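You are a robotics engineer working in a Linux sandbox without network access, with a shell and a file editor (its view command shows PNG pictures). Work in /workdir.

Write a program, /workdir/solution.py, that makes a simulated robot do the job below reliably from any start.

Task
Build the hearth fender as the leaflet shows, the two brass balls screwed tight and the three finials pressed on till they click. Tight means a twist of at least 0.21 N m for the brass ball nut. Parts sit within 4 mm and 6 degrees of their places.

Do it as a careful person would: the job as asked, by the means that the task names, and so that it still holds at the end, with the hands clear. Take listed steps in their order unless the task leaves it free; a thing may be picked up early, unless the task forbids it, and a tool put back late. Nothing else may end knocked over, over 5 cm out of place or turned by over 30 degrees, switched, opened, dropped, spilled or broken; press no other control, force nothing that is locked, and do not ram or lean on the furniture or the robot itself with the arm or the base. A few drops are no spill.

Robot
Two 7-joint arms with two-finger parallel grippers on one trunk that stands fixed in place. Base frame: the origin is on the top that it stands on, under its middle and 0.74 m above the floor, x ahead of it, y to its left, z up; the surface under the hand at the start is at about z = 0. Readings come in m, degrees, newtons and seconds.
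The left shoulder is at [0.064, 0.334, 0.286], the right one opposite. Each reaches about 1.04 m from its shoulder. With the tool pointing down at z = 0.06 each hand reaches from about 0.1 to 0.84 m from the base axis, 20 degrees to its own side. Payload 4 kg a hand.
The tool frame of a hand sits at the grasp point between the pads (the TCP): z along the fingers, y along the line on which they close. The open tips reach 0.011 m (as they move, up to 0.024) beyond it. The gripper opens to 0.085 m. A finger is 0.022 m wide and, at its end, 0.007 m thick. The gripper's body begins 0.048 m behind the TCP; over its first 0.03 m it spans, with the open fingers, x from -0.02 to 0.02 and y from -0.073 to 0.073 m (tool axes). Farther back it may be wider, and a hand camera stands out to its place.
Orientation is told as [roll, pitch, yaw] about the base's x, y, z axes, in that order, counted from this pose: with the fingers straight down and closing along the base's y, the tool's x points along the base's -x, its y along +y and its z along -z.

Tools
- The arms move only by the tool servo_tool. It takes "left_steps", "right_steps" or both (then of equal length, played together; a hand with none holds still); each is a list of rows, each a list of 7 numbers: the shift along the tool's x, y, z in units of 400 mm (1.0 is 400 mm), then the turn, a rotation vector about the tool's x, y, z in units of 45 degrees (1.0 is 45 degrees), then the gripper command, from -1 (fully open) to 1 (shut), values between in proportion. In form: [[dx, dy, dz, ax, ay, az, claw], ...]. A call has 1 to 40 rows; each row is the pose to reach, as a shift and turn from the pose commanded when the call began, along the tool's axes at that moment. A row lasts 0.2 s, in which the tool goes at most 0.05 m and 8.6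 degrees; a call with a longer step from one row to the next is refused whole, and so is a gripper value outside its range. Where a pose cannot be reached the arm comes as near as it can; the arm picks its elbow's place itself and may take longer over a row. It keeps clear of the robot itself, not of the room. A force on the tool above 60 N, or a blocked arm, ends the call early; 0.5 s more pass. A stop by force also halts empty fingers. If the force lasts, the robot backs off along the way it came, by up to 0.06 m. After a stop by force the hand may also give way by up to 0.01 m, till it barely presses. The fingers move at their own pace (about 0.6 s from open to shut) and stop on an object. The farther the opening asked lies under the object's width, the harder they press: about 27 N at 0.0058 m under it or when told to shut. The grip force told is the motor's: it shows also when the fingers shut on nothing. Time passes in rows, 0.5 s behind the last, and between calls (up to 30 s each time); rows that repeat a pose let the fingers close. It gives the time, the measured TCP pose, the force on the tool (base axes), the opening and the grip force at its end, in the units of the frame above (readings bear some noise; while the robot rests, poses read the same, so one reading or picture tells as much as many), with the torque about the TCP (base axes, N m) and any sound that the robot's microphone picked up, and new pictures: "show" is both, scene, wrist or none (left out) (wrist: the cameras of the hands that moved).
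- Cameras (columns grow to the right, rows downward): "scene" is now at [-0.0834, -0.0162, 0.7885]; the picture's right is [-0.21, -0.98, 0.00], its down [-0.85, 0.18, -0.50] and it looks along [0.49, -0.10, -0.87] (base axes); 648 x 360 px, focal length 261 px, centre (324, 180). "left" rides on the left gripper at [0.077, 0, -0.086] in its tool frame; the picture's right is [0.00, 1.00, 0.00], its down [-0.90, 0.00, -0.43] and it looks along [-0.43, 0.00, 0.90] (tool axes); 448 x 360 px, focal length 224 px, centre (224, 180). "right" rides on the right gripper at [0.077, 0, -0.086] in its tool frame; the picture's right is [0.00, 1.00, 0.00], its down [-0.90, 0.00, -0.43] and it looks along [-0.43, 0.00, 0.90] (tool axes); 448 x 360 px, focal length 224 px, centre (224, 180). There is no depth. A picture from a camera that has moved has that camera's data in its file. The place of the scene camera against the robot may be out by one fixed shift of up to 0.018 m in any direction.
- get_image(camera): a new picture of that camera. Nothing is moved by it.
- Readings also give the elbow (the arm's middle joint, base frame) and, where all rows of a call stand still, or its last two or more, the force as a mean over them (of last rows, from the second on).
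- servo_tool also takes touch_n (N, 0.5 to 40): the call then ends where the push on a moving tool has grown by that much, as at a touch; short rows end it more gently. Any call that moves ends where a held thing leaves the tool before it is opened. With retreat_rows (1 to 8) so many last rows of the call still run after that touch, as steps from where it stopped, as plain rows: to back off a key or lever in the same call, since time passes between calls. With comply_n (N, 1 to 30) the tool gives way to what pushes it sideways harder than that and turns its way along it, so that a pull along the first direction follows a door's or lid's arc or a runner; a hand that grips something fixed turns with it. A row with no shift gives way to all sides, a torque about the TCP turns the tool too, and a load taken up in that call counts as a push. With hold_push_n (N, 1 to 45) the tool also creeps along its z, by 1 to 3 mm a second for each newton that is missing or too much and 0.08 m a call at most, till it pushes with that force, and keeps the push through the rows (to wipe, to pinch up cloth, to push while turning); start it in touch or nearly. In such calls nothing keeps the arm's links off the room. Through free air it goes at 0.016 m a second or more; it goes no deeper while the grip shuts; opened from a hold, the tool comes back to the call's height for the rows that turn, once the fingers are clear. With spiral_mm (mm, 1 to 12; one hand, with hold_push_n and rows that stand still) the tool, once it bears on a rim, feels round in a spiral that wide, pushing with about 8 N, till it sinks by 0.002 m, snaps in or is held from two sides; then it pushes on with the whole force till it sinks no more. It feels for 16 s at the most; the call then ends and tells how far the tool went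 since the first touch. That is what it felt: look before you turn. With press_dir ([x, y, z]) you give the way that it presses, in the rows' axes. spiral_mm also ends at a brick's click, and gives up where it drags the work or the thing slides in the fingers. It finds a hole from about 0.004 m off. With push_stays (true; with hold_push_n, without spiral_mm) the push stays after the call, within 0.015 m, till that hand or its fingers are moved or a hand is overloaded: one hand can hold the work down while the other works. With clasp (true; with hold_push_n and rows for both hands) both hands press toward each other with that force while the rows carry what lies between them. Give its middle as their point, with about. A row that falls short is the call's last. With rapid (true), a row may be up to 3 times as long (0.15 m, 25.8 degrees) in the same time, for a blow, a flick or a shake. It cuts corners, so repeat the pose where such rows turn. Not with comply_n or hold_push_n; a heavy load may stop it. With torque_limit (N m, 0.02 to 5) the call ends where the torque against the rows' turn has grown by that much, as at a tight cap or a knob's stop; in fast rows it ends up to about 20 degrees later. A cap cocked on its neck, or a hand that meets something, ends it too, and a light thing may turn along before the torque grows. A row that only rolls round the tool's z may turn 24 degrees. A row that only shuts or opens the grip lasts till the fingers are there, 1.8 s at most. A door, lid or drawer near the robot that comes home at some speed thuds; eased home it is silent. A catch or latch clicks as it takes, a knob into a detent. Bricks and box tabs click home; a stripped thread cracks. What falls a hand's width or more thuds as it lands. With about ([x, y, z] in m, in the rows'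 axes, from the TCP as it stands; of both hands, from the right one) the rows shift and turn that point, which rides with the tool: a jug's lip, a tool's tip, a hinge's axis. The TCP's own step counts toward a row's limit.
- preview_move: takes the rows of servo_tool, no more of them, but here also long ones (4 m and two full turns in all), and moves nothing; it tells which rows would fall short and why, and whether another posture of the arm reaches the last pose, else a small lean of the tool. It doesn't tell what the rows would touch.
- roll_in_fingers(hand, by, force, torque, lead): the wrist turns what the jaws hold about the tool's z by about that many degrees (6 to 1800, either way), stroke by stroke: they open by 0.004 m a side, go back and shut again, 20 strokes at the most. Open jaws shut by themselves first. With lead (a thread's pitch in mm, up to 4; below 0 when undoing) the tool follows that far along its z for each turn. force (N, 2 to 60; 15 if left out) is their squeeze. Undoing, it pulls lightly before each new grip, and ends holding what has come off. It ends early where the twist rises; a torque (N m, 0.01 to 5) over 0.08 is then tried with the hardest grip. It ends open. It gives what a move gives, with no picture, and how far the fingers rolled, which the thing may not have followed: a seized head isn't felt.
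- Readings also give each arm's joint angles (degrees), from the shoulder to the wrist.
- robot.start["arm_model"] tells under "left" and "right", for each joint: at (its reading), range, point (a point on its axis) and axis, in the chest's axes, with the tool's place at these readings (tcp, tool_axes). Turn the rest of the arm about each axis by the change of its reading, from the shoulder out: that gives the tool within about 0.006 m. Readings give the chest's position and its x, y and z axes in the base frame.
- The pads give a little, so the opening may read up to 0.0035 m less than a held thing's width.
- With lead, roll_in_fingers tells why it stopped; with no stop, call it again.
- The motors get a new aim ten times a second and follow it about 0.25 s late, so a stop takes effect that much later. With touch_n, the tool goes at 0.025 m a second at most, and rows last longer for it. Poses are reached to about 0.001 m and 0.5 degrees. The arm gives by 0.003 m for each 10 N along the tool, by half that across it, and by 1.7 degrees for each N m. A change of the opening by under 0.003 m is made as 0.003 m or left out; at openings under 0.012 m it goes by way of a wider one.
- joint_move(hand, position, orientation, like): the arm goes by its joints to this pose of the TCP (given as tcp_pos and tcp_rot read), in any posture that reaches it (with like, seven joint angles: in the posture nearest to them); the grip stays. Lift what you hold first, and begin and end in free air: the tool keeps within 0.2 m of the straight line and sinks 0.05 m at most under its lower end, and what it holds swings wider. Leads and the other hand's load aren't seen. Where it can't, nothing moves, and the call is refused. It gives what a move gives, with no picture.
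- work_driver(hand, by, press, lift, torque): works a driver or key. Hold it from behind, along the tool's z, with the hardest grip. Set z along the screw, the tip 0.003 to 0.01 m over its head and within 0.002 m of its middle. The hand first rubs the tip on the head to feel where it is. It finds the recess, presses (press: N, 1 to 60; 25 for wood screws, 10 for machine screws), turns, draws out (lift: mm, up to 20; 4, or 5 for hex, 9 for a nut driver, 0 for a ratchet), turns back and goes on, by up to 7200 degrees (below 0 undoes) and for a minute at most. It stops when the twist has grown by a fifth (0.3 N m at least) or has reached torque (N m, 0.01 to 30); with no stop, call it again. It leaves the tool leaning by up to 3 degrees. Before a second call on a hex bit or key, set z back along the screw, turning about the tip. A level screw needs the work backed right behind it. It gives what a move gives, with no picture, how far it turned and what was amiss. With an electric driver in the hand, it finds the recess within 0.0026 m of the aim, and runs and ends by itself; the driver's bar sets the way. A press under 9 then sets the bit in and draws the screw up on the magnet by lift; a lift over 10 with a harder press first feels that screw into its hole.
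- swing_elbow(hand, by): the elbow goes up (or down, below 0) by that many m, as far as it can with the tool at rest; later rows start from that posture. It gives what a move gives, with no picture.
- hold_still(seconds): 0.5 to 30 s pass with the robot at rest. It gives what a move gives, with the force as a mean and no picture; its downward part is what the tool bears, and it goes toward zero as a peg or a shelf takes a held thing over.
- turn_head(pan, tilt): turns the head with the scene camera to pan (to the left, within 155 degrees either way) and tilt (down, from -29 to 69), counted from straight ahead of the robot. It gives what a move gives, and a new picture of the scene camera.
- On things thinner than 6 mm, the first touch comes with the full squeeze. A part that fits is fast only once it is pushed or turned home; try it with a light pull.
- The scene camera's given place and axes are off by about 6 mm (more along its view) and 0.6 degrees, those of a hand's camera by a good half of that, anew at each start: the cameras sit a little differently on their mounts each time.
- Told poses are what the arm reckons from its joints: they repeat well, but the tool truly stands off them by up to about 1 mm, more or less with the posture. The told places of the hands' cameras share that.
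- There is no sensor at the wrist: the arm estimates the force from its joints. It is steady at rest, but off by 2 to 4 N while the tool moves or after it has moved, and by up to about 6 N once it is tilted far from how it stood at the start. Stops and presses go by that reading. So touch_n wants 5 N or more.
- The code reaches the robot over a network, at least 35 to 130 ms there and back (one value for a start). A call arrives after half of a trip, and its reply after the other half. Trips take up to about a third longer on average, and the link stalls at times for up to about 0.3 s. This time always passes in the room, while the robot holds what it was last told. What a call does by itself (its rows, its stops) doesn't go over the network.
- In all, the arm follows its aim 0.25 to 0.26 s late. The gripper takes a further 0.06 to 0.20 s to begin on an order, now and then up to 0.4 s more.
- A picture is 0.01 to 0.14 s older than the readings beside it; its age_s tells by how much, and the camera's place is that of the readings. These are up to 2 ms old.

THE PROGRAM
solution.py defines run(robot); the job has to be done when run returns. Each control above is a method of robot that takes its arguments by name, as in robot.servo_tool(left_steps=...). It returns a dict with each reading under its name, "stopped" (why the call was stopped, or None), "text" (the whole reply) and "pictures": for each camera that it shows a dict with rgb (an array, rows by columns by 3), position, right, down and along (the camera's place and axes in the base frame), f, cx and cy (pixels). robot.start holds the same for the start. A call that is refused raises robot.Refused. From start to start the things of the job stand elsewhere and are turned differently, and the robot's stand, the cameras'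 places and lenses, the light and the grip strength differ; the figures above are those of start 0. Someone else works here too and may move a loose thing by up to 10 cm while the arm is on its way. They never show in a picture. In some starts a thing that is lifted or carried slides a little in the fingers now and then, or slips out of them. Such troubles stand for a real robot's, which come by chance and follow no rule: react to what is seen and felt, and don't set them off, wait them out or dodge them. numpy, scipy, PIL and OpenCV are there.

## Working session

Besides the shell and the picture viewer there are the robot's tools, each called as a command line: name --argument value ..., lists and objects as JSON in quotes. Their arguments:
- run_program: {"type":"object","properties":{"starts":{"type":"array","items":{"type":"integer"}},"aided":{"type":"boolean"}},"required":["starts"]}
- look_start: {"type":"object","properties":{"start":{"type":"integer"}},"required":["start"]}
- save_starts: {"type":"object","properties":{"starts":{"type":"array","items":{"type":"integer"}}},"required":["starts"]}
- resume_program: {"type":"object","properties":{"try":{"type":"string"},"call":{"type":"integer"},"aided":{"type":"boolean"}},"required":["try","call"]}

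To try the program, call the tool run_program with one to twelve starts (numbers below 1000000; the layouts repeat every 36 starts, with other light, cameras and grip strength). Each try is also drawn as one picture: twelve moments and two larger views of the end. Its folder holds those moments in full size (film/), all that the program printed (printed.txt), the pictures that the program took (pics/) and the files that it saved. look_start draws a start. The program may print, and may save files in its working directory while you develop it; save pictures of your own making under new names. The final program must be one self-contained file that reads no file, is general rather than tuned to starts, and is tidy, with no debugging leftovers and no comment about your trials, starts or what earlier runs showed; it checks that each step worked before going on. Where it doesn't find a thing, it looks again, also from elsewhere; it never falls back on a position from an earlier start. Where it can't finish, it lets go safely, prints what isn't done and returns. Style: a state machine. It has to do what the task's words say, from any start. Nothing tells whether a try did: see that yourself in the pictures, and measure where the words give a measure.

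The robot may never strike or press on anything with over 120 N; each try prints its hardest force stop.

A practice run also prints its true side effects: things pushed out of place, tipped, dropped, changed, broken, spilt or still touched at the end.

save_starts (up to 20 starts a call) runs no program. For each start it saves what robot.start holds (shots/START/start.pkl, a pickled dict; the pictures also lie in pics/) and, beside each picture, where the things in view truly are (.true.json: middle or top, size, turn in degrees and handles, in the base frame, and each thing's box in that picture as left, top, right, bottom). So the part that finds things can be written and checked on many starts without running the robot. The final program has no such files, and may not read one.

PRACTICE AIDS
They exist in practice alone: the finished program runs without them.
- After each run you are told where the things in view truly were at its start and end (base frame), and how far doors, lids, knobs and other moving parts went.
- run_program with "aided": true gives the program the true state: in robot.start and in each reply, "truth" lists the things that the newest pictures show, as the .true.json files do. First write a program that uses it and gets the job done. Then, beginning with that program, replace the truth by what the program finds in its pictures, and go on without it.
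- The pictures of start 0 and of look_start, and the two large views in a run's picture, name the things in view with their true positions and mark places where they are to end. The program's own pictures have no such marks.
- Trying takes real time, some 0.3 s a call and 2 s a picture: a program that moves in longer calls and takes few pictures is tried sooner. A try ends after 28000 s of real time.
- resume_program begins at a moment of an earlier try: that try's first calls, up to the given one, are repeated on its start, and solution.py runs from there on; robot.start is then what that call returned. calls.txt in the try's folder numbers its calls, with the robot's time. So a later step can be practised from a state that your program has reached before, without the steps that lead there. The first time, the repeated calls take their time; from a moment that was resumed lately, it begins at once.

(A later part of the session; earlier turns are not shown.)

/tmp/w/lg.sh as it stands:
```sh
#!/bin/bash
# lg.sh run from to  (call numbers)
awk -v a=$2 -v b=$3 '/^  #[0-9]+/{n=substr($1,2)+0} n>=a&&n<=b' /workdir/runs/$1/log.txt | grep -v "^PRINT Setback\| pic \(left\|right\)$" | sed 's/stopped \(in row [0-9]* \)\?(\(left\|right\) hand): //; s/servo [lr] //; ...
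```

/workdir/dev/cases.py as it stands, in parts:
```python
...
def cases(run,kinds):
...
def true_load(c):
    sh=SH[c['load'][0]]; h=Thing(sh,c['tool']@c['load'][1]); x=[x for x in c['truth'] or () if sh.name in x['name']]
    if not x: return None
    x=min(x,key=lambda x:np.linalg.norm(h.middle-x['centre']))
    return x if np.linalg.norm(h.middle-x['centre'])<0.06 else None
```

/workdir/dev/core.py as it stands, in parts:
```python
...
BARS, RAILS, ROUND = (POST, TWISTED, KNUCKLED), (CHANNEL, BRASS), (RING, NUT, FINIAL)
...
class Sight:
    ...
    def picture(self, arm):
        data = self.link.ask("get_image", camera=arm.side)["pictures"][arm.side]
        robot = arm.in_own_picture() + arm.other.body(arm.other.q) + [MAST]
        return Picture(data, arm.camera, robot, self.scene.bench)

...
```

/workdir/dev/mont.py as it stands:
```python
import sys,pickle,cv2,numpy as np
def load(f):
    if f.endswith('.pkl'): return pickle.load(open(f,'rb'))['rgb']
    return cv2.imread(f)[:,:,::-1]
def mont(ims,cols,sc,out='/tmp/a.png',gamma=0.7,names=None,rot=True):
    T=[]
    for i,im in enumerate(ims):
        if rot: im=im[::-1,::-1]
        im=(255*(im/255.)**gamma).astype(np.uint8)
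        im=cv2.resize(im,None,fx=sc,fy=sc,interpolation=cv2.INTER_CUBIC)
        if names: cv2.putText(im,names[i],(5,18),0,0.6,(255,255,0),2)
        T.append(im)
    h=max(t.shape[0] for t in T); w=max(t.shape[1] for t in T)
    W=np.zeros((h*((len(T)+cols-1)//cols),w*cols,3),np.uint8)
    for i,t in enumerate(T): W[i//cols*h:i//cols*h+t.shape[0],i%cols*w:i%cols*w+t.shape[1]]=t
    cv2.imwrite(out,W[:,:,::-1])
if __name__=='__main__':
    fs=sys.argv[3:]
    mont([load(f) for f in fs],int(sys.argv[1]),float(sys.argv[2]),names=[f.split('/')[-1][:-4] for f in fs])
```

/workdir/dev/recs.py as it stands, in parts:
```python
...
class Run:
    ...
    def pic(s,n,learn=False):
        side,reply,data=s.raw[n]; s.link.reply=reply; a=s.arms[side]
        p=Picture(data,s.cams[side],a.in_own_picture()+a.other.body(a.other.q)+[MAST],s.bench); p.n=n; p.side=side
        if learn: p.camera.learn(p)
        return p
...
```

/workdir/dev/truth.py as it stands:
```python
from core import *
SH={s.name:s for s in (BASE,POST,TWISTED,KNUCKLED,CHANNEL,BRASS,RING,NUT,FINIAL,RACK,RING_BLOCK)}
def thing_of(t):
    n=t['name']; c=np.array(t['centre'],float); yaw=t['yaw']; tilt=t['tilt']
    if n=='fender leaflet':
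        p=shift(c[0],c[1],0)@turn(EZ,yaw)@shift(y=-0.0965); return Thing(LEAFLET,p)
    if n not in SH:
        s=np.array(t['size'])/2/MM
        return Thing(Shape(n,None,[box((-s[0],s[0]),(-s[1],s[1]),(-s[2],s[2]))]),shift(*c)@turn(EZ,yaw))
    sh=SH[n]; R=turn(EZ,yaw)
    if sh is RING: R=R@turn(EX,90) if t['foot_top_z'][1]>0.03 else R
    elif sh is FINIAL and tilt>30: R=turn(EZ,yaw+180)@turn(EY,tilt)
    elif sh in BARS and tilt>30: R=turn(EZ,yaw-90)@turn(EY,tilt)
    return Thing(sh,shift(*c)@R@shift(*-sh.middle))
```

```bash
cd /workdir && bash /tmp/w/lg.sh 020_start141 185 365 150 | grep -v "joint\|== look_again" | head -170
```

```text
  #185 t411 [.3839 -.015 .172] [-0.1 25.0 100.7] F [0.9 -1.5 -1.6] g .0122 T8 
  height -8.6
== withdraw
  #186 t420 [.3821 -.0165 .3685] [-0.2 25.0 100.7] F [0.9 -0.5 -1.1] g .0122 T18 
  #187 t422 [.381 -.0166 .4073] [-0.2 25.0 100.7] F [0.5 -0.6 -1.4] g .0122 T18 
!! SETBACK the collared post does not go in
== recover
== put_aside
== bring
  #194 t432 [.7992 .0338 .2425] [-0.1 24.9 168.9] F [0.3 0.1 -2.1] g .0122  
  put lean 25 cost 0.6
== set_down
  #197 t434 [.8344 .0702 .2424] [-0.1 24.9 168.9] F [1.3 -1.1 -2.8] g .0122  
  TRUE side collared post in tool [-12.4 0.3 -3.8] tilt 15 believed 0 gap .0122
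  load mid [-0.0 -0.1 -0.0] rot [-0.0 -0.0 -0.0] err [12.7 -2.0 1.8]
  #199 t435 [.7986 .0326 .2428] [-0.1 25.2 168.9] F [0.1 0.4 -1.2] g .0122  
== insert
  #200 t436 [.799 .0342 .2424] [-0.1 25.2 168.9] F [1.1 -0.2 -1.8] g .0122  
  #201 t439 [.7996 .0344 .2071] [0.0 24.9 169.0] F [0.8 0.6 -3.5] g .0122 T8 
  #202 t439 [.7987 .0332 .2063] [0.0 25.0 169.0] F [0.9 0.6 -4.0] g .0122 T8 
  #203 t441 [.7991 .0325 .2035] [-0.3 24.9 168.8] F [1.2 0.3 -2.1] g .0122 T8 TOUCH
  #204 t442 [.7983 .0349 .2126] [-0.3 25.4 168.9] F [1.8 -0.1 -2.9] g .0122 T18 
  #205 t443 [.7962 .0347 .2128] [-0.3 25.3 168.8] F [2.4 -0.3 -3.4] g .0122  
  #206 t444 [.7959 .0346 .207] [0.3 24.5 169.1] F [0.5 -0.5 -3.1] g .0122 T8 
  #207 t445 [.7953 .0334 .2055] [-0.4 25.3 168.8] F [1.1 -1.4 -2.2] g .0122 T8 
  #208 t446 [.7961 .0338 .2045] [-0.4 25.2 168.8] F [0.1 -0.7 -1.4] g .0122 T8 TOUCH
  #209 t448 [.7985 .0344 .2117] [0.1 25.3 169.0] F [0.5 -1.1 -1.8] g .0122 T18 
  #210 t448 [.8018 .0335 .2118] [0.2 24.9 169.1] F [0.7 -1.3 -2.3] g .0122  
  #211 t450 [.8023 .0325 .208] [-0.3 24.8 168.3] F [0.7 -2.3 -2.9] g .0122 T8 
  #212 t450 [.8019 .0333 .2067] [-0.4 25.4 168.8] F [1.0 -1.5 -1.2] g .0122 T8 
  #213 t452 [.8017 .0331 .2044] [-0.5 25.3 168.8] F [1.1 -0.4 -0.9] g .0122 T8 TOUCH
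  #214 t453 [.7991 .0337 .2126] [0.2 25.0 169.0] F [1.7 -0.1 -3.7] g .0122 T18 
  #215 t454 [.7934 .0353 .2126] [-0.2 25.4 168.9] F [2.8 -0.1 -3.3] g .0122  
  #216 t455 [.7931 .0348 .2071] [-0.1 24.7 168.9] F [0.7 -0.8 -1.7] g .0122 T8 
  #217 t456 [.7929 .0355 .206] [0.0 24.8 168.9] F [0.5 -1.8 -1.6] g .0122 T8 
  #218 t457 [.7933 .0349 .2049] [-0.1 25.3 168.9] F [1.4 -1.7 -2.5] g .0122 T8 TOUCH
  #219 t459 [.7984 .0342 .2122] [0.0 25.0 168.9] F [0.2 -1.5 -3.3] g .0122 T18 
  #220 t459 [.8045 .0334 .212] [0.0 25.0 168.9] F [-0.8 -0.4 -2.7] g .0122  
  #221 t461 [.805 .0326 .2081] [0.0 25.0 168.9] F [0.7 0.0 -1.8] g .0122 T8 
  #222 t461 [.8051 .0327 .2056] [-0.6 24.9 169.2] F [-0.9 -0.5 -1.5] g .0122 T8 
  #223 t463 [.8048 .0319 .2044] [-0.6 25.1 168.7] F [-0.2 -0.2 -0.3] g .0122 T8 TOUCH
  #224 t464 [.7988 .0348 .2123] [0.0 25.0 168.9] F [1.6 -1.0 -2.6] g .0122 T18 
  #225 t465 [.7986 .0306 .2122] [0.0 25.0 168.9] F [1.1 -0.3 -1.4] g .0122  
  #226 t466 [.7981 .0313 .2079] [0.0 25.1 168.9] F [0.5 -0.7 -1.1] g .0122 T8 
  #227 t467 [.7987 .0311 .2047] [0.0 25.0 168.9] F [1.3 -1.3 -1.7] g .0122 T8 
  #228 t468 [.7988 .0309 .2038] [-0.1 24.9 168.9] F [0.6 -0.7 -1.9] g .0122 T8 TOUCH
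  #229 t470 [.7991 .0341 .2127] [-0.1 25.5 169.3] F [-0.6 -0.6 -2.7] g .0122 T18 
  #230 t470 [.7993 .036 .2124] [0.0 25.0 168.9] F [-0.1 -0.2 -2.0] g .0122  
  #231 t472 [.7996 .0371 .2078] [-0.6 24.9 168.6] F [1.1 1.2 -1.1] g .0122 T8 
  #232 t472 [.7989 .0372 .2063] [0.0 25.1 168.9] F [0.9 1.1 -1.7] g .0122 T8 
  #233 t474 [.7999 .0369 .203] [-0.1 25.1 168.8] F [0.3 -0.5 -1.5] g .0122 T8 TOUCH
  height 30.4
== withdraw
  #234 t476 [.7978 .0337 .2429] [-0.1 25.1 168.8] F [-0.1 -1.9 -3.1] g .0122 T18 
== bring
  #236 t478 [.799 .0337 .243] [0.0 25.1 168.9] F [-0.2 -1.3 -3.7] g .0122  
  put lean 25 cost 0.5
== set_down
  #239 t479 [.8338 .0694 .2425] [-0.1 25.0 168.9] F [-1.3 0.7 -1.4] g .0122  
  TRUE side collared post in tool [-11.7 -0.4 -4.4] tilt 15 believed 0 gap .0122
  load mid [0.0 -0.2 -0.0] rot [-0.0 -0.0 -0.0] err [12.2 -2.7 0.9]
  #241 t481 [.7991 .0339 .2437] [0.0 25.1 168.8] F [1.0 -0.7 -2.4] g .0122  
== insert
  #242 t482 [.7993 .0339 .2433] [-0.1 25.1 168.9] F [0.3 -0.9 -1.7] g .0122  
  #243 t484 [.7989 .0335 .2073] [0.0 25.0 168.9] F [0.5 -0.1 -2.5] g .0122 T8 
  #244 t485 [.7994 .0334 .2051] [-0.6 25.0 168.6] F [0.2 0.8 -0.7] g .0122 T8 
  #245 t487 [.7992 .0337 .2034] [-0.7 25.2 168.6] F [1.9 0.6 -0.6] g .0122 T8 TOUCH
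  #246 t488 [.7985 .0337 .2124] [0.4 25.2 169.3] F [1.6 -0.2 -3.2] g .0122 T18 
  #247 t489 [.7957 .0342 .2126] [-0.2 24.9 168.6] F [0.3 -0.8 -1.9] g .0122  
  #248 t490 [.7952 .0341 .2075] [-0.2 24.9 169.2] F [-0.7 -0.4 -1.8] g .0122 T8 
  #249 t491 [.7966 .0343 .2052] [-0.3 25.4 168.6] F [0.6 -0.2 -1.8] g .0122 T8 
  #250 t493 [.7965 .0342 .204] [-0.2 25.0 168.7] F [0.3 0.6 -1.7] g .0122 T8 TOUCH
  #251 t494 [.7989 .0337 .2126] [-0.2 25.1 169.2] F [0.1 -1.0 -2.6] g .0122 T18 
  #252 t495 [.8014 .0335 .2121] [-0.2 25.1 168.7] F [-0.2 -0.5 -1.5] g .0122  
  #253 t496 [.8023 .0329 .2085] [-0.2 25.2 168.7] F [0.6 -0.7 -0.2] g .0122 T8 
  #254 t497 [.8014 .0336 .2048] [0.0 24.8 169.2] F [0.6 0.5 -2.8] g .0122 T8 
  #255 t498 [.802 .033 .2032] [-0.1 24.7 169.2] F [1.6 -0.1 -1.8] g .0122 T8 TOUCH
  #256 t499 [.799 .0343 .2131] [-0.1 25.2 168.7] F [0.4 0.3 -2.2] g .0122 T18 
  #257 t500 [.794 .0344 .2139] [-0.3 25.8 168.6] F [2.7 -0.3 -2.1] g .0122  
  #258 t501 [.7923 .0348 .2062] [0.1 24.9 169.2] F [0.7 -0.6 -2.1] g .0122 T8 
  #259 t502 [.7925 .0343 .205] [0.1 24.7 169.2] F [0.1 -0.7 -2.5] g .0122 T8 
  #260 t504 [.7939 .0341 .2046] [0.2 25.0 168.7] F [1.9 -1.0 -2.8] g .0122 T8 TOUCH
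  #261 t505 [.7977 .0352 .2118] [-0.6 24.6 168.9] F [0.3 0.8 -2.1] g .0122 T18 
  #262 t506 [.8052 .032 .2119] [-0.2 25.3 168.5] F [-0.1 -0.6 -3.4] g .0122  
  #263 t507 [.8045 .032 .2084] [-0.2 25.3 169.1] F [-0.8 -1.2 -2.2] g .0122 T8 
  #264 t507 [.8048 .0331 .2052] [-0.1 24.8 169.1] F [0.4 -1.2 -0.9] g .0122 T8 
  #265 t509 [.8049 .0331 .2043] [-0.1 24.7 169.1] F [0.3 0.3 -0.5] g .0122 T8 TOUCH
  #266 t510 [.7992 .0341 .2128] [0.2 25.1 168.8] F [1.2 0.9 -1.7] g .0122 T18 
  #267 t511 [.7982 .0306 .2124] [-0.4 25.0 168.7] F [1.9 1.1 -2.2] g .0122  
  #268 t512 [.7986 .0305 .2076] [0.2 25.2 168.9] F [0.8 1.3 -1.8] g .0122 T8 
  #269 t513 [.7978 .0306 .2057] [-0.4 25.1 169.2] F [0.1 0.6 -1.9] g .0122 T8 
  #270 t514 [.7987 .0305 .2041] [-0.3 25.3 169.2] F [-0.2 -0.1 -0.4] g .0122 T8 TOUCH
  #271 t516 [.7988 .0341 .2122] [-0.1 24.9 168.8] F [0.5 0.4 -0.9] g .0122 T18 
  #272 t516 [.7992 .0363 .213] [-0.1 24.9 168.8] F [-0.6 -0.7 -1.1] g .0122  
  #273 t518 [.7996 .0371 .2078] [-0.3 25.4 168.7] F [-0.3 -0.9 -1.9] g .0122 T8 
  #274 t518 [.7991 .0369 .2049] [-0.1 24.9 168.8] F [-0.4 -0.4 -1.0] g .0122 T8 
  #275 t520 [.7993 .0367 .2036] [-0.2 24.9 168.7] F [1.4 2.2 -1.2] g .0122 T8 TOUCH
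  height 31.0
== withdraw
  #276 t522 [.7995 .0334 .2425] [-0.1 24.9 168.7] F [0.5 0.4 -3.6] g .0122 T18 
!! SETBACK the collared post does not go in
== recover
== put_aside
== bring
  #279 t530 [.7042 .0516 .2426] [-0.4 25.0 168.9] F [0.8 -1.3 -1.3] g .0122  
  put lean 25 cost 0.3
== set_down
  #282 t532 [.7401 .0876 .2427] [-0.4 25.0 168.9] F [1.4 -1.3 -2.6] g .0122  
  TRUE side collared post in tool [-12.0 0.3 -4.4] tilt 15 believed 0 gap .0122
  load mid [-0.0 0.1 -0.0] rot [-0.0 0.0 -0.0] err [12.5 -2.2 1.1]
  #284 t534 [.7047 .0515 .2428] [-0.3 25.0 168.5] F [0.4 0.1 -1.6] g .0122  
== insert
  #285 t534 [.7046 .0528 .2425] [0.1 25.1 169.0] F [0.9 -0.3 -1.9] g .0122  
  #286 t537 [.7048 .0518 .208] [0.0 25.1 168.9] F [0.0 0.9 -2.7] g .0122 T8 
  #287 t538 [.7043 .0517 .205] [-0.5 25.0 168.7] F [-0.5 1.0 -3.7] g .0122 T8 
  #288 t541 [.7046 .0525 .1637] [0.0 24.7 168.9] F [-2.1 0.3 -0.8] g .0122 T8 
  #289 t544 [.7049 .0522 .2129] [-0.1 25.6 168.8] F [1.2 -0.5 -1.7] g .0122 T18 
  #290 t544 [.702 .0522 .2128] [0.0 25.1 168.9] F [0.0 0.3 -1.8] g .0122  
  #291 t546 [.7018 .0535 .2081] [-0.5 25.1 169.2] F [-0.5 0.0 -2.4] g .0122 T8 
  #292 t546 [.7018 .0523 .2049] [0.1 24.7 168.9] F [1.1 0.4 -1.3] g .0122 T8 
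  #293 t550 [.7013 .0529 .1635] [0.0 25.2 168.9] F [0.1 0.4 -2.3] g .0122 T8 
  #294 t552 [.7045 .0517 .2127] [-0.6 25.2 168.6] F [1.3 -0.6 -1.8] g .0122 T18 
  #295 t553 [.7078 .0518 .213] [0.1 24.8 168.9] F [0.6 -0.6 -1.7] g .0122  
  #296 t554 [.7075 .0517 .2075] [0.0 25.3 168.8] F [0.8 -0.4 -0.8] g .0122 T8 
  #297 t555 [.7075 .0518 .2056] [-0.5 24.7 168.7] F [0.4 -0.1 -0.5] g .0122 T8 
  #298 t559 [.7077 .0517 .1635] [0.0 24.9 168.9] F [-1.8 0.0 0.5] g .0122 T8 
  #299 t562 [.7048 .0517 .2125] [0.0 25.3 168.9] F [0.3 0.6 -3.8] g .0122 T18 
  #300 t562 [.699 .0536 .2126] [-0.1 25.4 168.8] F [0.7 0.5 -2.0] g .0122  
  #301 t563 [.6982 .0529 .2069] [-0.2 24.9 169.2] F [0.6 -0.7 -1.9] g .0122 T8 
  #302 t564 [.6992 .0532 .206] [-0.2 24.9 168.7] F [0.6 -0.6 -3.3] g .0122 T8 
  #303 t568 [.6991 .0533 .1632] [-0.2 24.9 168.7] F [0.5 1.0 -2.0] g .0122 T8 
  #304 t570 [.7047 .0523 .213] [-0.3 25.6 169.1] F [0.5 0.8 -2.8] g .0122 T18 
  #305 t571 [.7098 .0505 .2132] [-0.1 24.9 168.7] F [1.8 0.8 -2.1] g .0122  
  #306 t572 [.7103 .0518 .2075] [-0.1 25.0 169.1] F [0.3 -0.1 -3.1] g .0122 T8 
  #307 t573 [.7108 .0503 .2051] [-0.1 25.0 168.6] F [0.0 -0.2 -1.7] g .0122 T8 
  #308 t576 [.7104 .0515 .1639] [-0.1 24.6 169.1] F [-2.3 0.8 0.3] g .0122 T8 
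  #309 t579 [.7054 .052 .2123] [-0.2 25.7 169.1] F [-0.2 0.6 -2.3] g .0122 T18 
  #310 t580 [.7033 .0489 .2119] [0.0 24.8 168.7] F [1.2 0.2 -1.7] g .0122  
  #311 t581 [.7044 .0493 .2075] [-0.2 25.4 168.6] F [-0.4 -0.2 -2.8] g .0122 T8 
  #312 t582 [.7037 .0492 .206] [-0.6 24.9 169.0] F [0.7 -0.1 -2.0] g .0122 T8 
  #313 t586 [.705 .0493 .163] [-0.1 25.0 168.7] F [0.3 0.6 -1.9] g .0122 T8 
  #314 t588 [.7045 .0516 .2128] [-0.1 25.0 168.7] F [0.6 0.4 -1.3] g .0122 T18 
  #315 t589 [.7047 .056 .2132] [0.0 25.1 169.2] F [1.4 -0.5 -2.2] g .0122  
  #316 t590 [.7057 .0547 .2076] [-0.1 25.1 169.2] F [0.2 -0.6 -1.4] g .0122 T8 
  #317 t591 [.7049 .0551 .2052] [-0.1 25.1 168.7] F [-0.2 0.2 -1.4] g .0122 T8 
  #318 t594 [.7057 .0549 .1643] [-0.1 25.1 168.7] F [0.5 -0.7 -2.4] g .0122 T8 
  height -8.3
== withdraw
  #319 t598 [.7049 .0526 .2421] [-0.1 25.2 168.7] F [-0.3 0.8 -3.4] g .0122 T18 
== bring
  #321 t600 [.7049 .0515 .2433] [-0.1 25.2 169.2] F [0.3 1.4 -2.0] g .0122  
  put lean 25 cost 0.2
== set_down
  #324 t602 [.7398 .0874 .2437] [-0.2 25.1 169.1] F [1.4 -1.2 -2.5] g .0122  
  TRUE side collared post in tool [-14.1 0.3 -6.5] tilt 19 believed 0 gap .0122
  load mid [0.0 -0.1 0.0] rot [0.0 -0.0 0.0] err [15.3 -2.6 0.1]
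  #326 t603 [.7043 .0515 .2428] [-0.1 25.1 169.1] F [0.1 0.1 -1.0] g .0122  
== insert
  #327 t604 [.7051 .0526 .243] [-0.2 25.1 168.6] F [0.6 0.4 -1.3] g .0122  
  #328 t606 [.7045 .0521 .2068] [-0.2 25.1 168.6] F [0.0 -1.4 -3.0] g .0122 T8 
  #329 t607 [.7047 .052 .2063] [-0.1 24.7 169.1] F [0.2 -0.8 -2.8] g .0122 T8 
  #330 t611 [.7049 .0515 .1631] [-0.2 25.1 169.1] F [1.0 0.2 -1.9] g .0122 T8 
  #331 t613 [.7049 .0525 .2132] [0.1 25.3 168.9] F [1.7 -0.9 -2.3] g .0122 T18 
  #332 t614 [.7016 .0528 .2128] [0.1 25.3 168.8] F [0.7 -0.5 -2.4] g .0122  
  #333 t615 [.7016 .0527 .2071] [-0.3 24.7 168.7] F [0.6 0.4 -2.8] g .0122 T8 
  #334 t616 [.7016 .0527 .2064] [-0.3 24.8 168.7] F [1.0 0.4 -2.7] g .0122 T8 
  #335 t620 [.7019 .0524 .1632] [0.0 25.2 169.1] F [0.5 0.4 -2.5] g .0122 T8 
  #336 t622 [.7044 .0523 .2128] [0.0 25.2 169.2] F [2.3 -0.7 -2.7] g .0122 T18 
  #337 t623 [.7073 .0521 .2123] [0.0 25.2 168.7] F [-0.5 0.1 -1.6] g .0122  
  #338 t624 [.7081 .0517 .208] [0.0 25.2 168.7] F [-0.8 0.1 -2.1] g .0122 T8 
```

```bash
cd /workdir && ls runs/020_start141/ov | tr '\n' ' '; cat /tmp/w/ims.py; cat dev/cases.py; bash /tmp/w/lg.sh 020_start141 85 135 150 | head -70
```

```text
0083_pre.jpg 0099_load.jpg 0101_fender.jpg 0104_fender.jpg 0146_load.jpg 0148_fender.jpg 0151_fender.jpg 0198_load.jpg 0240_load.jpg 0283_load.jpg 0325_load.jpg import sys,cv2,numpy as np,glob
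cols=int(sys.argv[1]); sc=float(sys.argv[2]); ims=[]
for a in sys.argv[3:]:
    r,ns=a.split(':')
    for n in ns.split(','):
        for f in sorted(glob.glob('/workdir/runs/%s/ov/%04d_*'%(r,int(n)))):
            im=cv2.resize(cv2.imread(f),None,fx=sc,fy=sc,interpolation=cv2.INTER_AREA); cv2.putText(im,r[-4:]+' '+f.split('/')[-1][:-4],(4,14),0,0.5,(255,255,0),1); ims.append(im)
while len(ims)%cols: ims.append(0*ims[0])
cv2.imwrite('/tmp/a.png',np.vstack([np.hstack(ims[k:k+cols]) for k in range(0,len(ims),cols)]))
import os; os.environ['OPENBLAS_NUM_THREADS']='1'
import sys; sys.path[:0]=['/workdir/dev']
from recs import *
cv2.setNumThreads(1)
def read(run):
    f=open(rundir(run)+'/cases.pkl','rb')
    while True:
        try: yield pickle.load(f)
        except Exception: return
def cases(run,kinds):
    R=Run(run+'/' if False else run); R.bench; last=None
    for k,(e,c) in R.snap()['cams'].items(): R.cams[k].error=e; R.cams[k].bench_colour=lambda c=c:c
    for c in read(run):
        if c['kind']=='before lift': last=c
        if c['kind'] not in kinds: continue
        c['pick']=last; c['R']=R; c['run']=run
        c['T']=[Thing(SH[n],p) for n,p in c['things']]
        yield c
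def true_load(c):
    sh=SH[c['load'][0]]; h=Thing(sh,c['tool']@c['load'][1]); x=[x for x in c['truth'] or () if sh.name in x['name']]
    if not x: return None
    x=min(x,key=lambda x:np.linalg.norm(h.middle-x['centre']))
    return x if np.linalg.norm(h.middle-x['centre'])<0.06 else None
  #85 t255 [.7966 .0331 .1732] [-0.1 25.4 169.2] F [-0.1 0.9 0.3] g .0355 T10 
  #86 t256 [.7982 .0338 .173] [0.0 25.2 168.9] F [-0.3 -0.7 0.7] g .0355  
  #87 t257 [.7982 .0338 .1733] [-0.1 25.2 168.8] F [-0.7 -0.4 1.1] g .0122  
== lift
  #88 t261 [.7981 .0345 .2431] [0.0 25.1 168.9] F [0.6 -0.1 -2.0] g .0122 T18 
== bring
  #89 joint l t263 [.7569 .0164 .3945] [0.3 33.4 160.5] F [-0.4 0.1 -3.0] g .0122  
  #90 joint l t264 [.6889 .0122 .5334] [-1.8 42.3 151.1] F [0.1 -2.3 -2.0] g .0122  
  #91 joint l t265 [.5981 .0238 .653] [-7.7 50.8 138.8] F [0.2 -1.2 -2.8] g .0122  
  #92 joint l t267 [.4921 .0507 .7501] [-18.9 58.4 122.5] F [-0.8 -1.5 -3.2] g .0122  
  #93 joint l t268 [.4628 -.002 .5678] [-11.8 39.2 111.7] F [0.5 -2.2 -1.1] g .0122  
  #94 joint l t270 [.3797 -.0156 .4069] [0.1 25.2 100.6] F [1.0 -1.3 -1.4] g .0122  
  #95 t271 [.3814 -.0158 .4083] [0.0 24.7 100.6] F [1.1 -2.4 -1.1] g .0122  
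  put lean 25 cost 0.2
== align
  #98 t272 [.3809 .0336 .4082] [0.0 24.7 100.7] F [1.7 -0.3 -1.0] g .0122  
  TRUE side collared post in tool [-5.4 0.3 0.4] tilt 5 believed 0 gap .0122
  load mid [-0.1 0.1 -0.1] rot [-0.0 -0.0 -0.0] err [1.0 -4.5 2.6]
  #100 t274 [.3808 -.0161 .4077] [-0.1 25.3 100.5] F [0.5 -0.5 -1.0] g .0122  
  TRUE over collared post in tool [-5.9 0.3 0.7] tilt 4 believed 0 gap .0122
  fender True 0.79 [0.4 -0.6 0.0] [0.0 0.0 0.2] err [0.2 -0.9 0.0]
  #102 t275 [.3809 -.0171 .4082] [-0.3 24.8 101.0] F [0.9 -0.8 -2.3] g .0122  
  #103 t283 [.3805 -.0166 .2256] [0.4 25.2 100.8] F [0.5 -0.7 -1.2] g .0122 T10 
  TRUE over collared post in tool [-5.4 0.5 0.8] tilt 4 believed 0 gap .0122
  fender True 0.68 [0.5 0.1 0.0] [0.0 0.0 -0.1] err [0.7 -0.7 0.0]
== insert
  #105 t284 [.3815 -.0173 .2253] [-0.3 24.8 100.5] F [0.6 -0.8 -0.8] g .0122  
  #106 t285 [.3818 -.0158 .2138] [0.4 25.0 101.1] F [0.8 -1.4 0.5] g .0122 T8 
  #107 t286 [.3818 -.0161 .2136] [-0.2 25.1 100.8] F [1.1 0.1 3.2] g .0122 T8 
  #108 t287 [.3812 -.0162 .2136] [-0.1 25.0 100.9] F [0.2 -0.2 -0.2] g .0122 T8 TOUCH
  #109 t288 [.3816 -.0172 .2219] [-0.1 25.1 100.4] F [0.8 -0.4 -3.1] g .0122 T18 
  #110 t289 [.3816 -.0137 .2216] [-0.1 25.1 100.8] F [1.6 -0.7 -2.9] g .0122  
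  #111 t290 [.3809 -.0136 .2136] [-0.1 25.0 100.8] F [1.7 1.7 -1.3] g .0122 T8 
  #112 t291 [.3812 -.0138 .2134] [-0.2 25.1 100.8] F [1.8 1.5 2.7] g .0122 T8 
  #113 t292 [.3813 -.0133 .2133] [0.1 25.1 100.6] F [0.5 -0.6 -0.7] g .0122 T8 TOUCH
  #114 t293 [.3814 -.016 .2213] [0.0 25.2 100.5] F [1.1 -1.6 -2.2] g .0122 T18 
  #115 t294 [.3821 -.0195 .2211] [0.1 25.2 101.1] F [1.0 -0.7 -2.8] g .0122  
  #116 t295 [.3819 -0.02 .2141] [-0.1 24.7 100.5] F [0.8 -1.5 -2.5] g .0122 T8 
  #117 t296 [.3823 -.019 .2133] [0.0 25.1 101.0] F [1.3 -0.5 1.8] g .0122 T8 
  #118 t297 [.3828 -.0195 .2132] [0.1 25.2 101.1] F [0.3 -0.6 -2.2] g .0122 T8 TOUCH
  #119 t298 [.3816 -.0159 .2209] [0.1 25.2 100.6] F [0.2 -0.8 -2.2] g .0122 T18 
  #120 t299 [.3797 -.0102 .2207] [0.0 24.8 100.5] F [0.7 -0.7 -1.4] g .0122  
  #121 t300 [.381 -.0108 .2138] [-0.1 24.7 101.0] F [1.4 0.6 -0.8] g .0122 T8 
  #122 t301 [.3809 -.0108 .2122] [0.1 25.2 100.6] F [0.3 -0.3 0.1] g .0122 T8 
  #123 t304 [.3807 -.0102 .1704] [0.2 25.2 101.1] F [-0.6 0.9 -0.2] g .0122 T8 
  #124 t307 [.3807 -.017 .2189] [-0.4 25.3 100.4] F [-0.4 -0.4 -1.1] g .0122 T18 
  #125 t308 [.3825 -.0223 .2193] [0.0 24.8 100.6] F [0.0 0.1 -1.8] g .0122  
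  #126 t309 [.3829 -.0228 .213] [0.0 24.8 101.1] F [1.0 -0.1 -2.3] g .0122 T8 
  #127 t310 [.3826 -.0222 .2125] [0.1 25.4 100.6] F [-0.1 -1.6 -1.0] g .0122 T8 
  #128 t311 [.3833 -.023 .2121] [0.1 25.3 100.6] F [0.8 -0.4 -1.0] g .0122 T8 TOUCH
  #129 t312 [.3816 -.0161 0.22] [0.0 24.9 100.6] F [-0.2 1.5 -1.3] g .0122 T18 
  #130 t313 [.3781 -.0173 .2203] [0.0 24.9 101.1] F [0.4 0.0 -1.7] g .0122  
  #131 t314 [.3787 -.0167 .2134] [-0.1 25.0 100.6] F [-0.9 -1.3 -1.9] g .0122 T8 
  #132 t315 [.3787 -.0168 .2121] [-0.1 25.0 100.6] F [-0.2 -1.0 -0.9] g .0122 T8 
  #133 t318 [.3784 -.0172 .171] [0.1 25.2 100.7] F [0.5 0.2 -0.3] g .0122 T8 
  #134 t321 [.3818 -.0168 .2188] [-0.1 25.0 101.1] F [0.3 -1.0 -3.0] g .0122 T18 
  #135 t322 [.3841 -.0163 .2184] [-0.1 25.1 100.6] F [1.3 0.4 -2.9] g .0122  
```

```bash
cd /workdir && python3 /tmp/w/ims.py 3 0.6 020_start141:99,146,198,240,283,325
```

```text
(no output)
```

View /tmp/a.png

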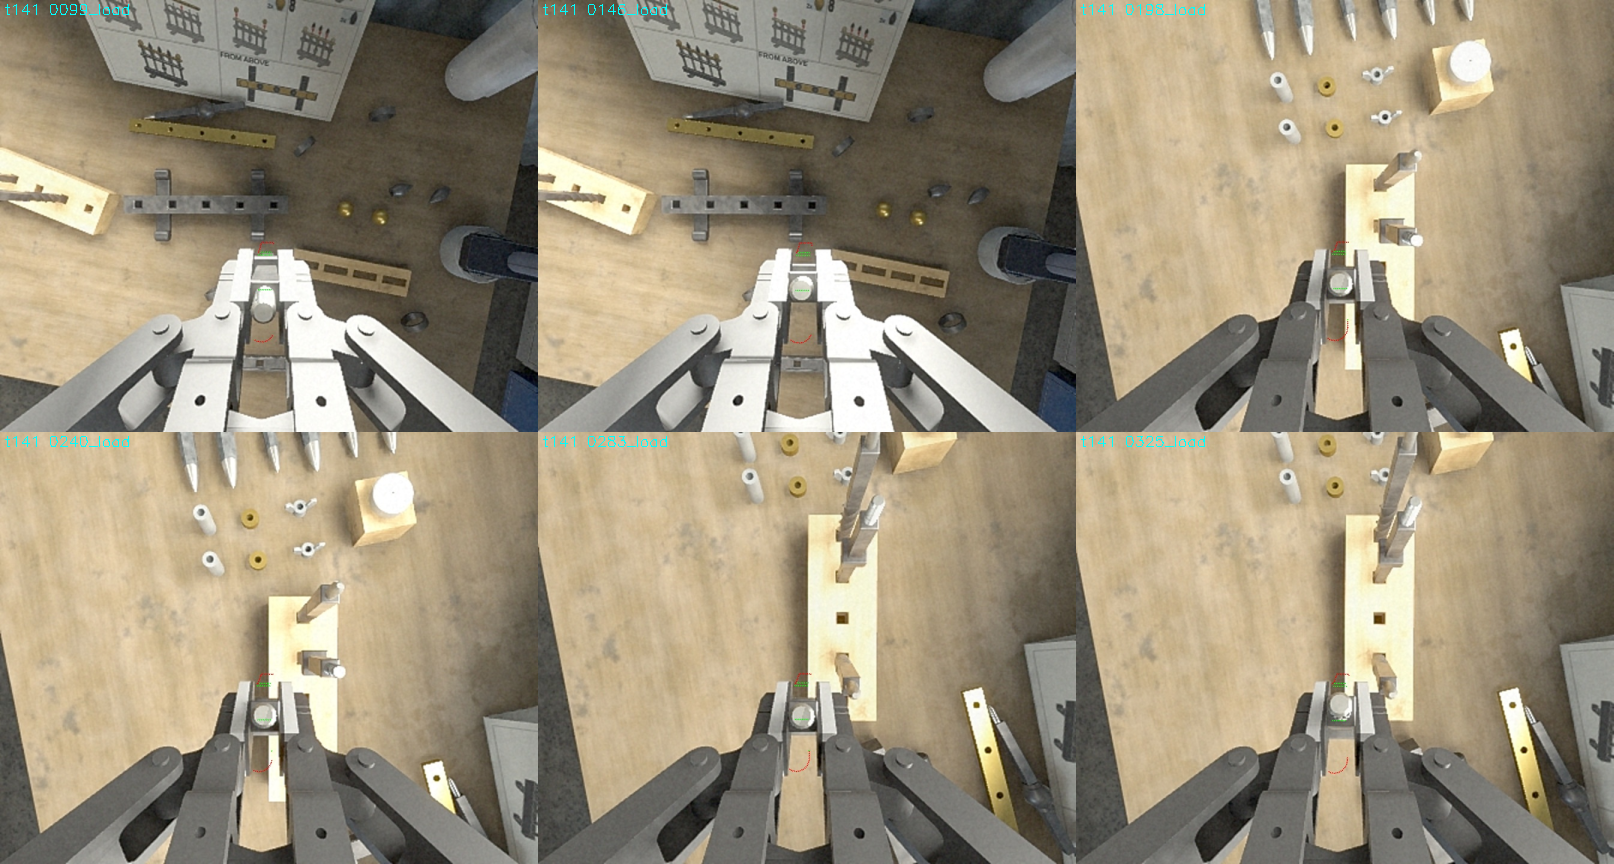

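```bash
cd /workdir && cat dev/recs.py && cat > /tmp/w/piv.py <<'EOF'
import sys; sys.path[:0]=['/workdir/dev']
from cases import *
import glob
np.set_printoptions(precision=2,suppress=True,linewidth=200)
out=[]
for run in sys.argv[1:]:
  for c in cases(run,['load']):
    sh=SH[c['load'][0]]
    if sh not in BARS: continue
    x=true_load(c)
    p=c['R'].picture(c['n']) if hasattr(c['R'],'picture') else c['R'].pic(c['n'])
    out.append(dict(run=run,n=c['n'],shape=sh.name,tool=c['tool'],load=c['load'][1],true=x,things=c['things'],gap=c['gap'],side=c['side']))
print(len(out))
EOF
grep -n "def " dev/recs.py
```

```text
import sys; sys.path[:0]=['/workdir/dev']
import pickle,glob,gzip
from core import *
def rundir(run): return sorted(glob.glob('/workdir/runs/%s*'%run))[0]
def calls(run):
    f=open(rundir(run)+'/rec.pkl','rb'); yield (0,'start',{},pickle.load(f)); n=0
    while True:
        try: c,k,r=pickle.load(f)
        except Exception: return
        n+=1; yield n,c,k,r
def tool_of(r,side):
    return pose(Rotation.from_euler("xyz",r[side+"_tcp_rot"],degrees=True).as_matrix()@TOOL_DOWN,r[side+"_tcp_pos"])
from mont import mont
from truth import thing_of,SH
SH['leaflet']=LEAFLET
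class L0:
    def __init__(s,r): s.reply=r
class Run:
    """Recorded pictures of a run, rebuilt with the present code."""
    def __init__(s,run,upto=10**9):
        s.dir=rundir(run); s.raw={}; s.heads=[]; s.cams={k:Camera() for k in('left','right','scene')}; s.truth={}; s.replies={}; s.first=None
        for n,c,k,r in calls(run):
            if n>upto: break
            if isinstance(r,str): continue
            if n==0: s.link=L0(r); s.arms={k:Arm(s.link,k) for k in('left','right')}; s.arms['left'].other,s.arms['right'].other=s.arms['right'],s.arms['left']; last=r; s.first=r.get('truth')
            if 'left_tcp_pos' in r: last={a:b for a,b in r.items() if a!='pictures'}
            if c=='turn_head': s.heads.append((last,r['pictures']['scene']))
            if c=='get_image': s.raw[n]=(k['camera'],last,r['pictures'][k['camera']]); s.truth[n]=r.get('truth')
        s.snaps=sorted(glob.glob(s.dir+'/snap*'))
    def head_pics(s):
        P=[]
        for reply,data in s.heads[:2]:
            s.link.reply=reply; p=Picture(data,s.cams['scene'],[MAST]+[x for a in s.arms.values() for x in a.body(a.q)]); p.camera.learn(p); P.append(p)
        return P
    def bench(s): return Bench(s.head_pics())
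    def snap(s,k=0): return pickle.load(gzip.open(s.snaps[k]))
    def calibrated(s):
        for k,(e,c) in s.snap()['cams'].items(): s.cams[k].error=e
        return s
    def pic(s,n,learn=False):
        side,reply,data=s.raw[n]; s.link.reply=reply; a=s.arms[side]
        p=Picture(data,s.cams[side],a.in_own_picture()+a.other.body(a.other.q)+[MAST],s.bench); p.n=n; p.side=side
        if learn: p.camera.learn(p)
        return p
    def survey_pics(s):
        n0=s.snap()['n'] if s.snaps else 10**9
        P=[s.pic(n) for n in s.raw if n<=n0]
        for p in P:
            if p.eye[2]>0.42: p.camera.learn(p)
        return P
    def true_things(s,upto=None):
        n0=upto or (s.snap()['n'] if s.snaps else 10**9); out={}
        for tr in [s.first]+[s.truth[n] for n in s.raw if n<=n0]:
            for t in tr or (): out[t['name'],tuple(np.round(t['centre'],2))]=t
        return list(out.values())
def overlay(p,things,sc=2,box=None,others=None,gamma=0.7):
    im=np.uint8(255*(p.rgb/255)**gamma); im=cv2.resize(im,None,fx=sc,fy=sc,interpolation=cv2.INTER_CUBIC)
    for t in things:
        o=Outline(t,p,Obstacles([x for x in (others or things) if x is not t]))
        for (u,v),k in zip((p.project(carry(t.pose,o.points))+0.5)*sc-0.5,o.outer):
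            cv2.circle(im,(int(u*4),int(v*4)),2,(255,0,0) if k else (0,255,0),-1,shift=2)
    if box is not None:
        c=(p.project(np.array(box[0]))+.5)*sc; im=cv2.getRectSubPix(im,(box[1],box[2]),(float(round(c[0])),float(round(c[1]))))
    return im
def tone_image(p):
    t=p.tones; return np.uint8((np.dstack([t['wood']+t['brass'],t['brass']+0.35*t['bench'],t['iron']]).clip(0,1)*255)*(0.3+0.7*p.clear*(0.5+0.5*p.over_bench))[...,None])
4:def rundir(run): return sorted(glob.glob('/workdir/runs/%s*'%run))[0]
5:def calls(run):
11:def tool_of(r,side):
17:    def __init__(s,r): s.reply=r
20:    def __init__(s,run,upto=10**9):
30:    def head_pics(s):
36:    def bench(s): return Bench(s.head_pics())
37:    def snap(s,k=0): return pickle.load(gzip.open(s.snaps[k]))
38:    def calibrated(s):
41:    def pic(s,n,learn=False):
46:    def survey_pics(s):
52:    def true_things(s,upto=None):
57:def overlay(p,things,sc=2,box=None,others=None,gamma=0.7):
66:def tone_image(p):
```

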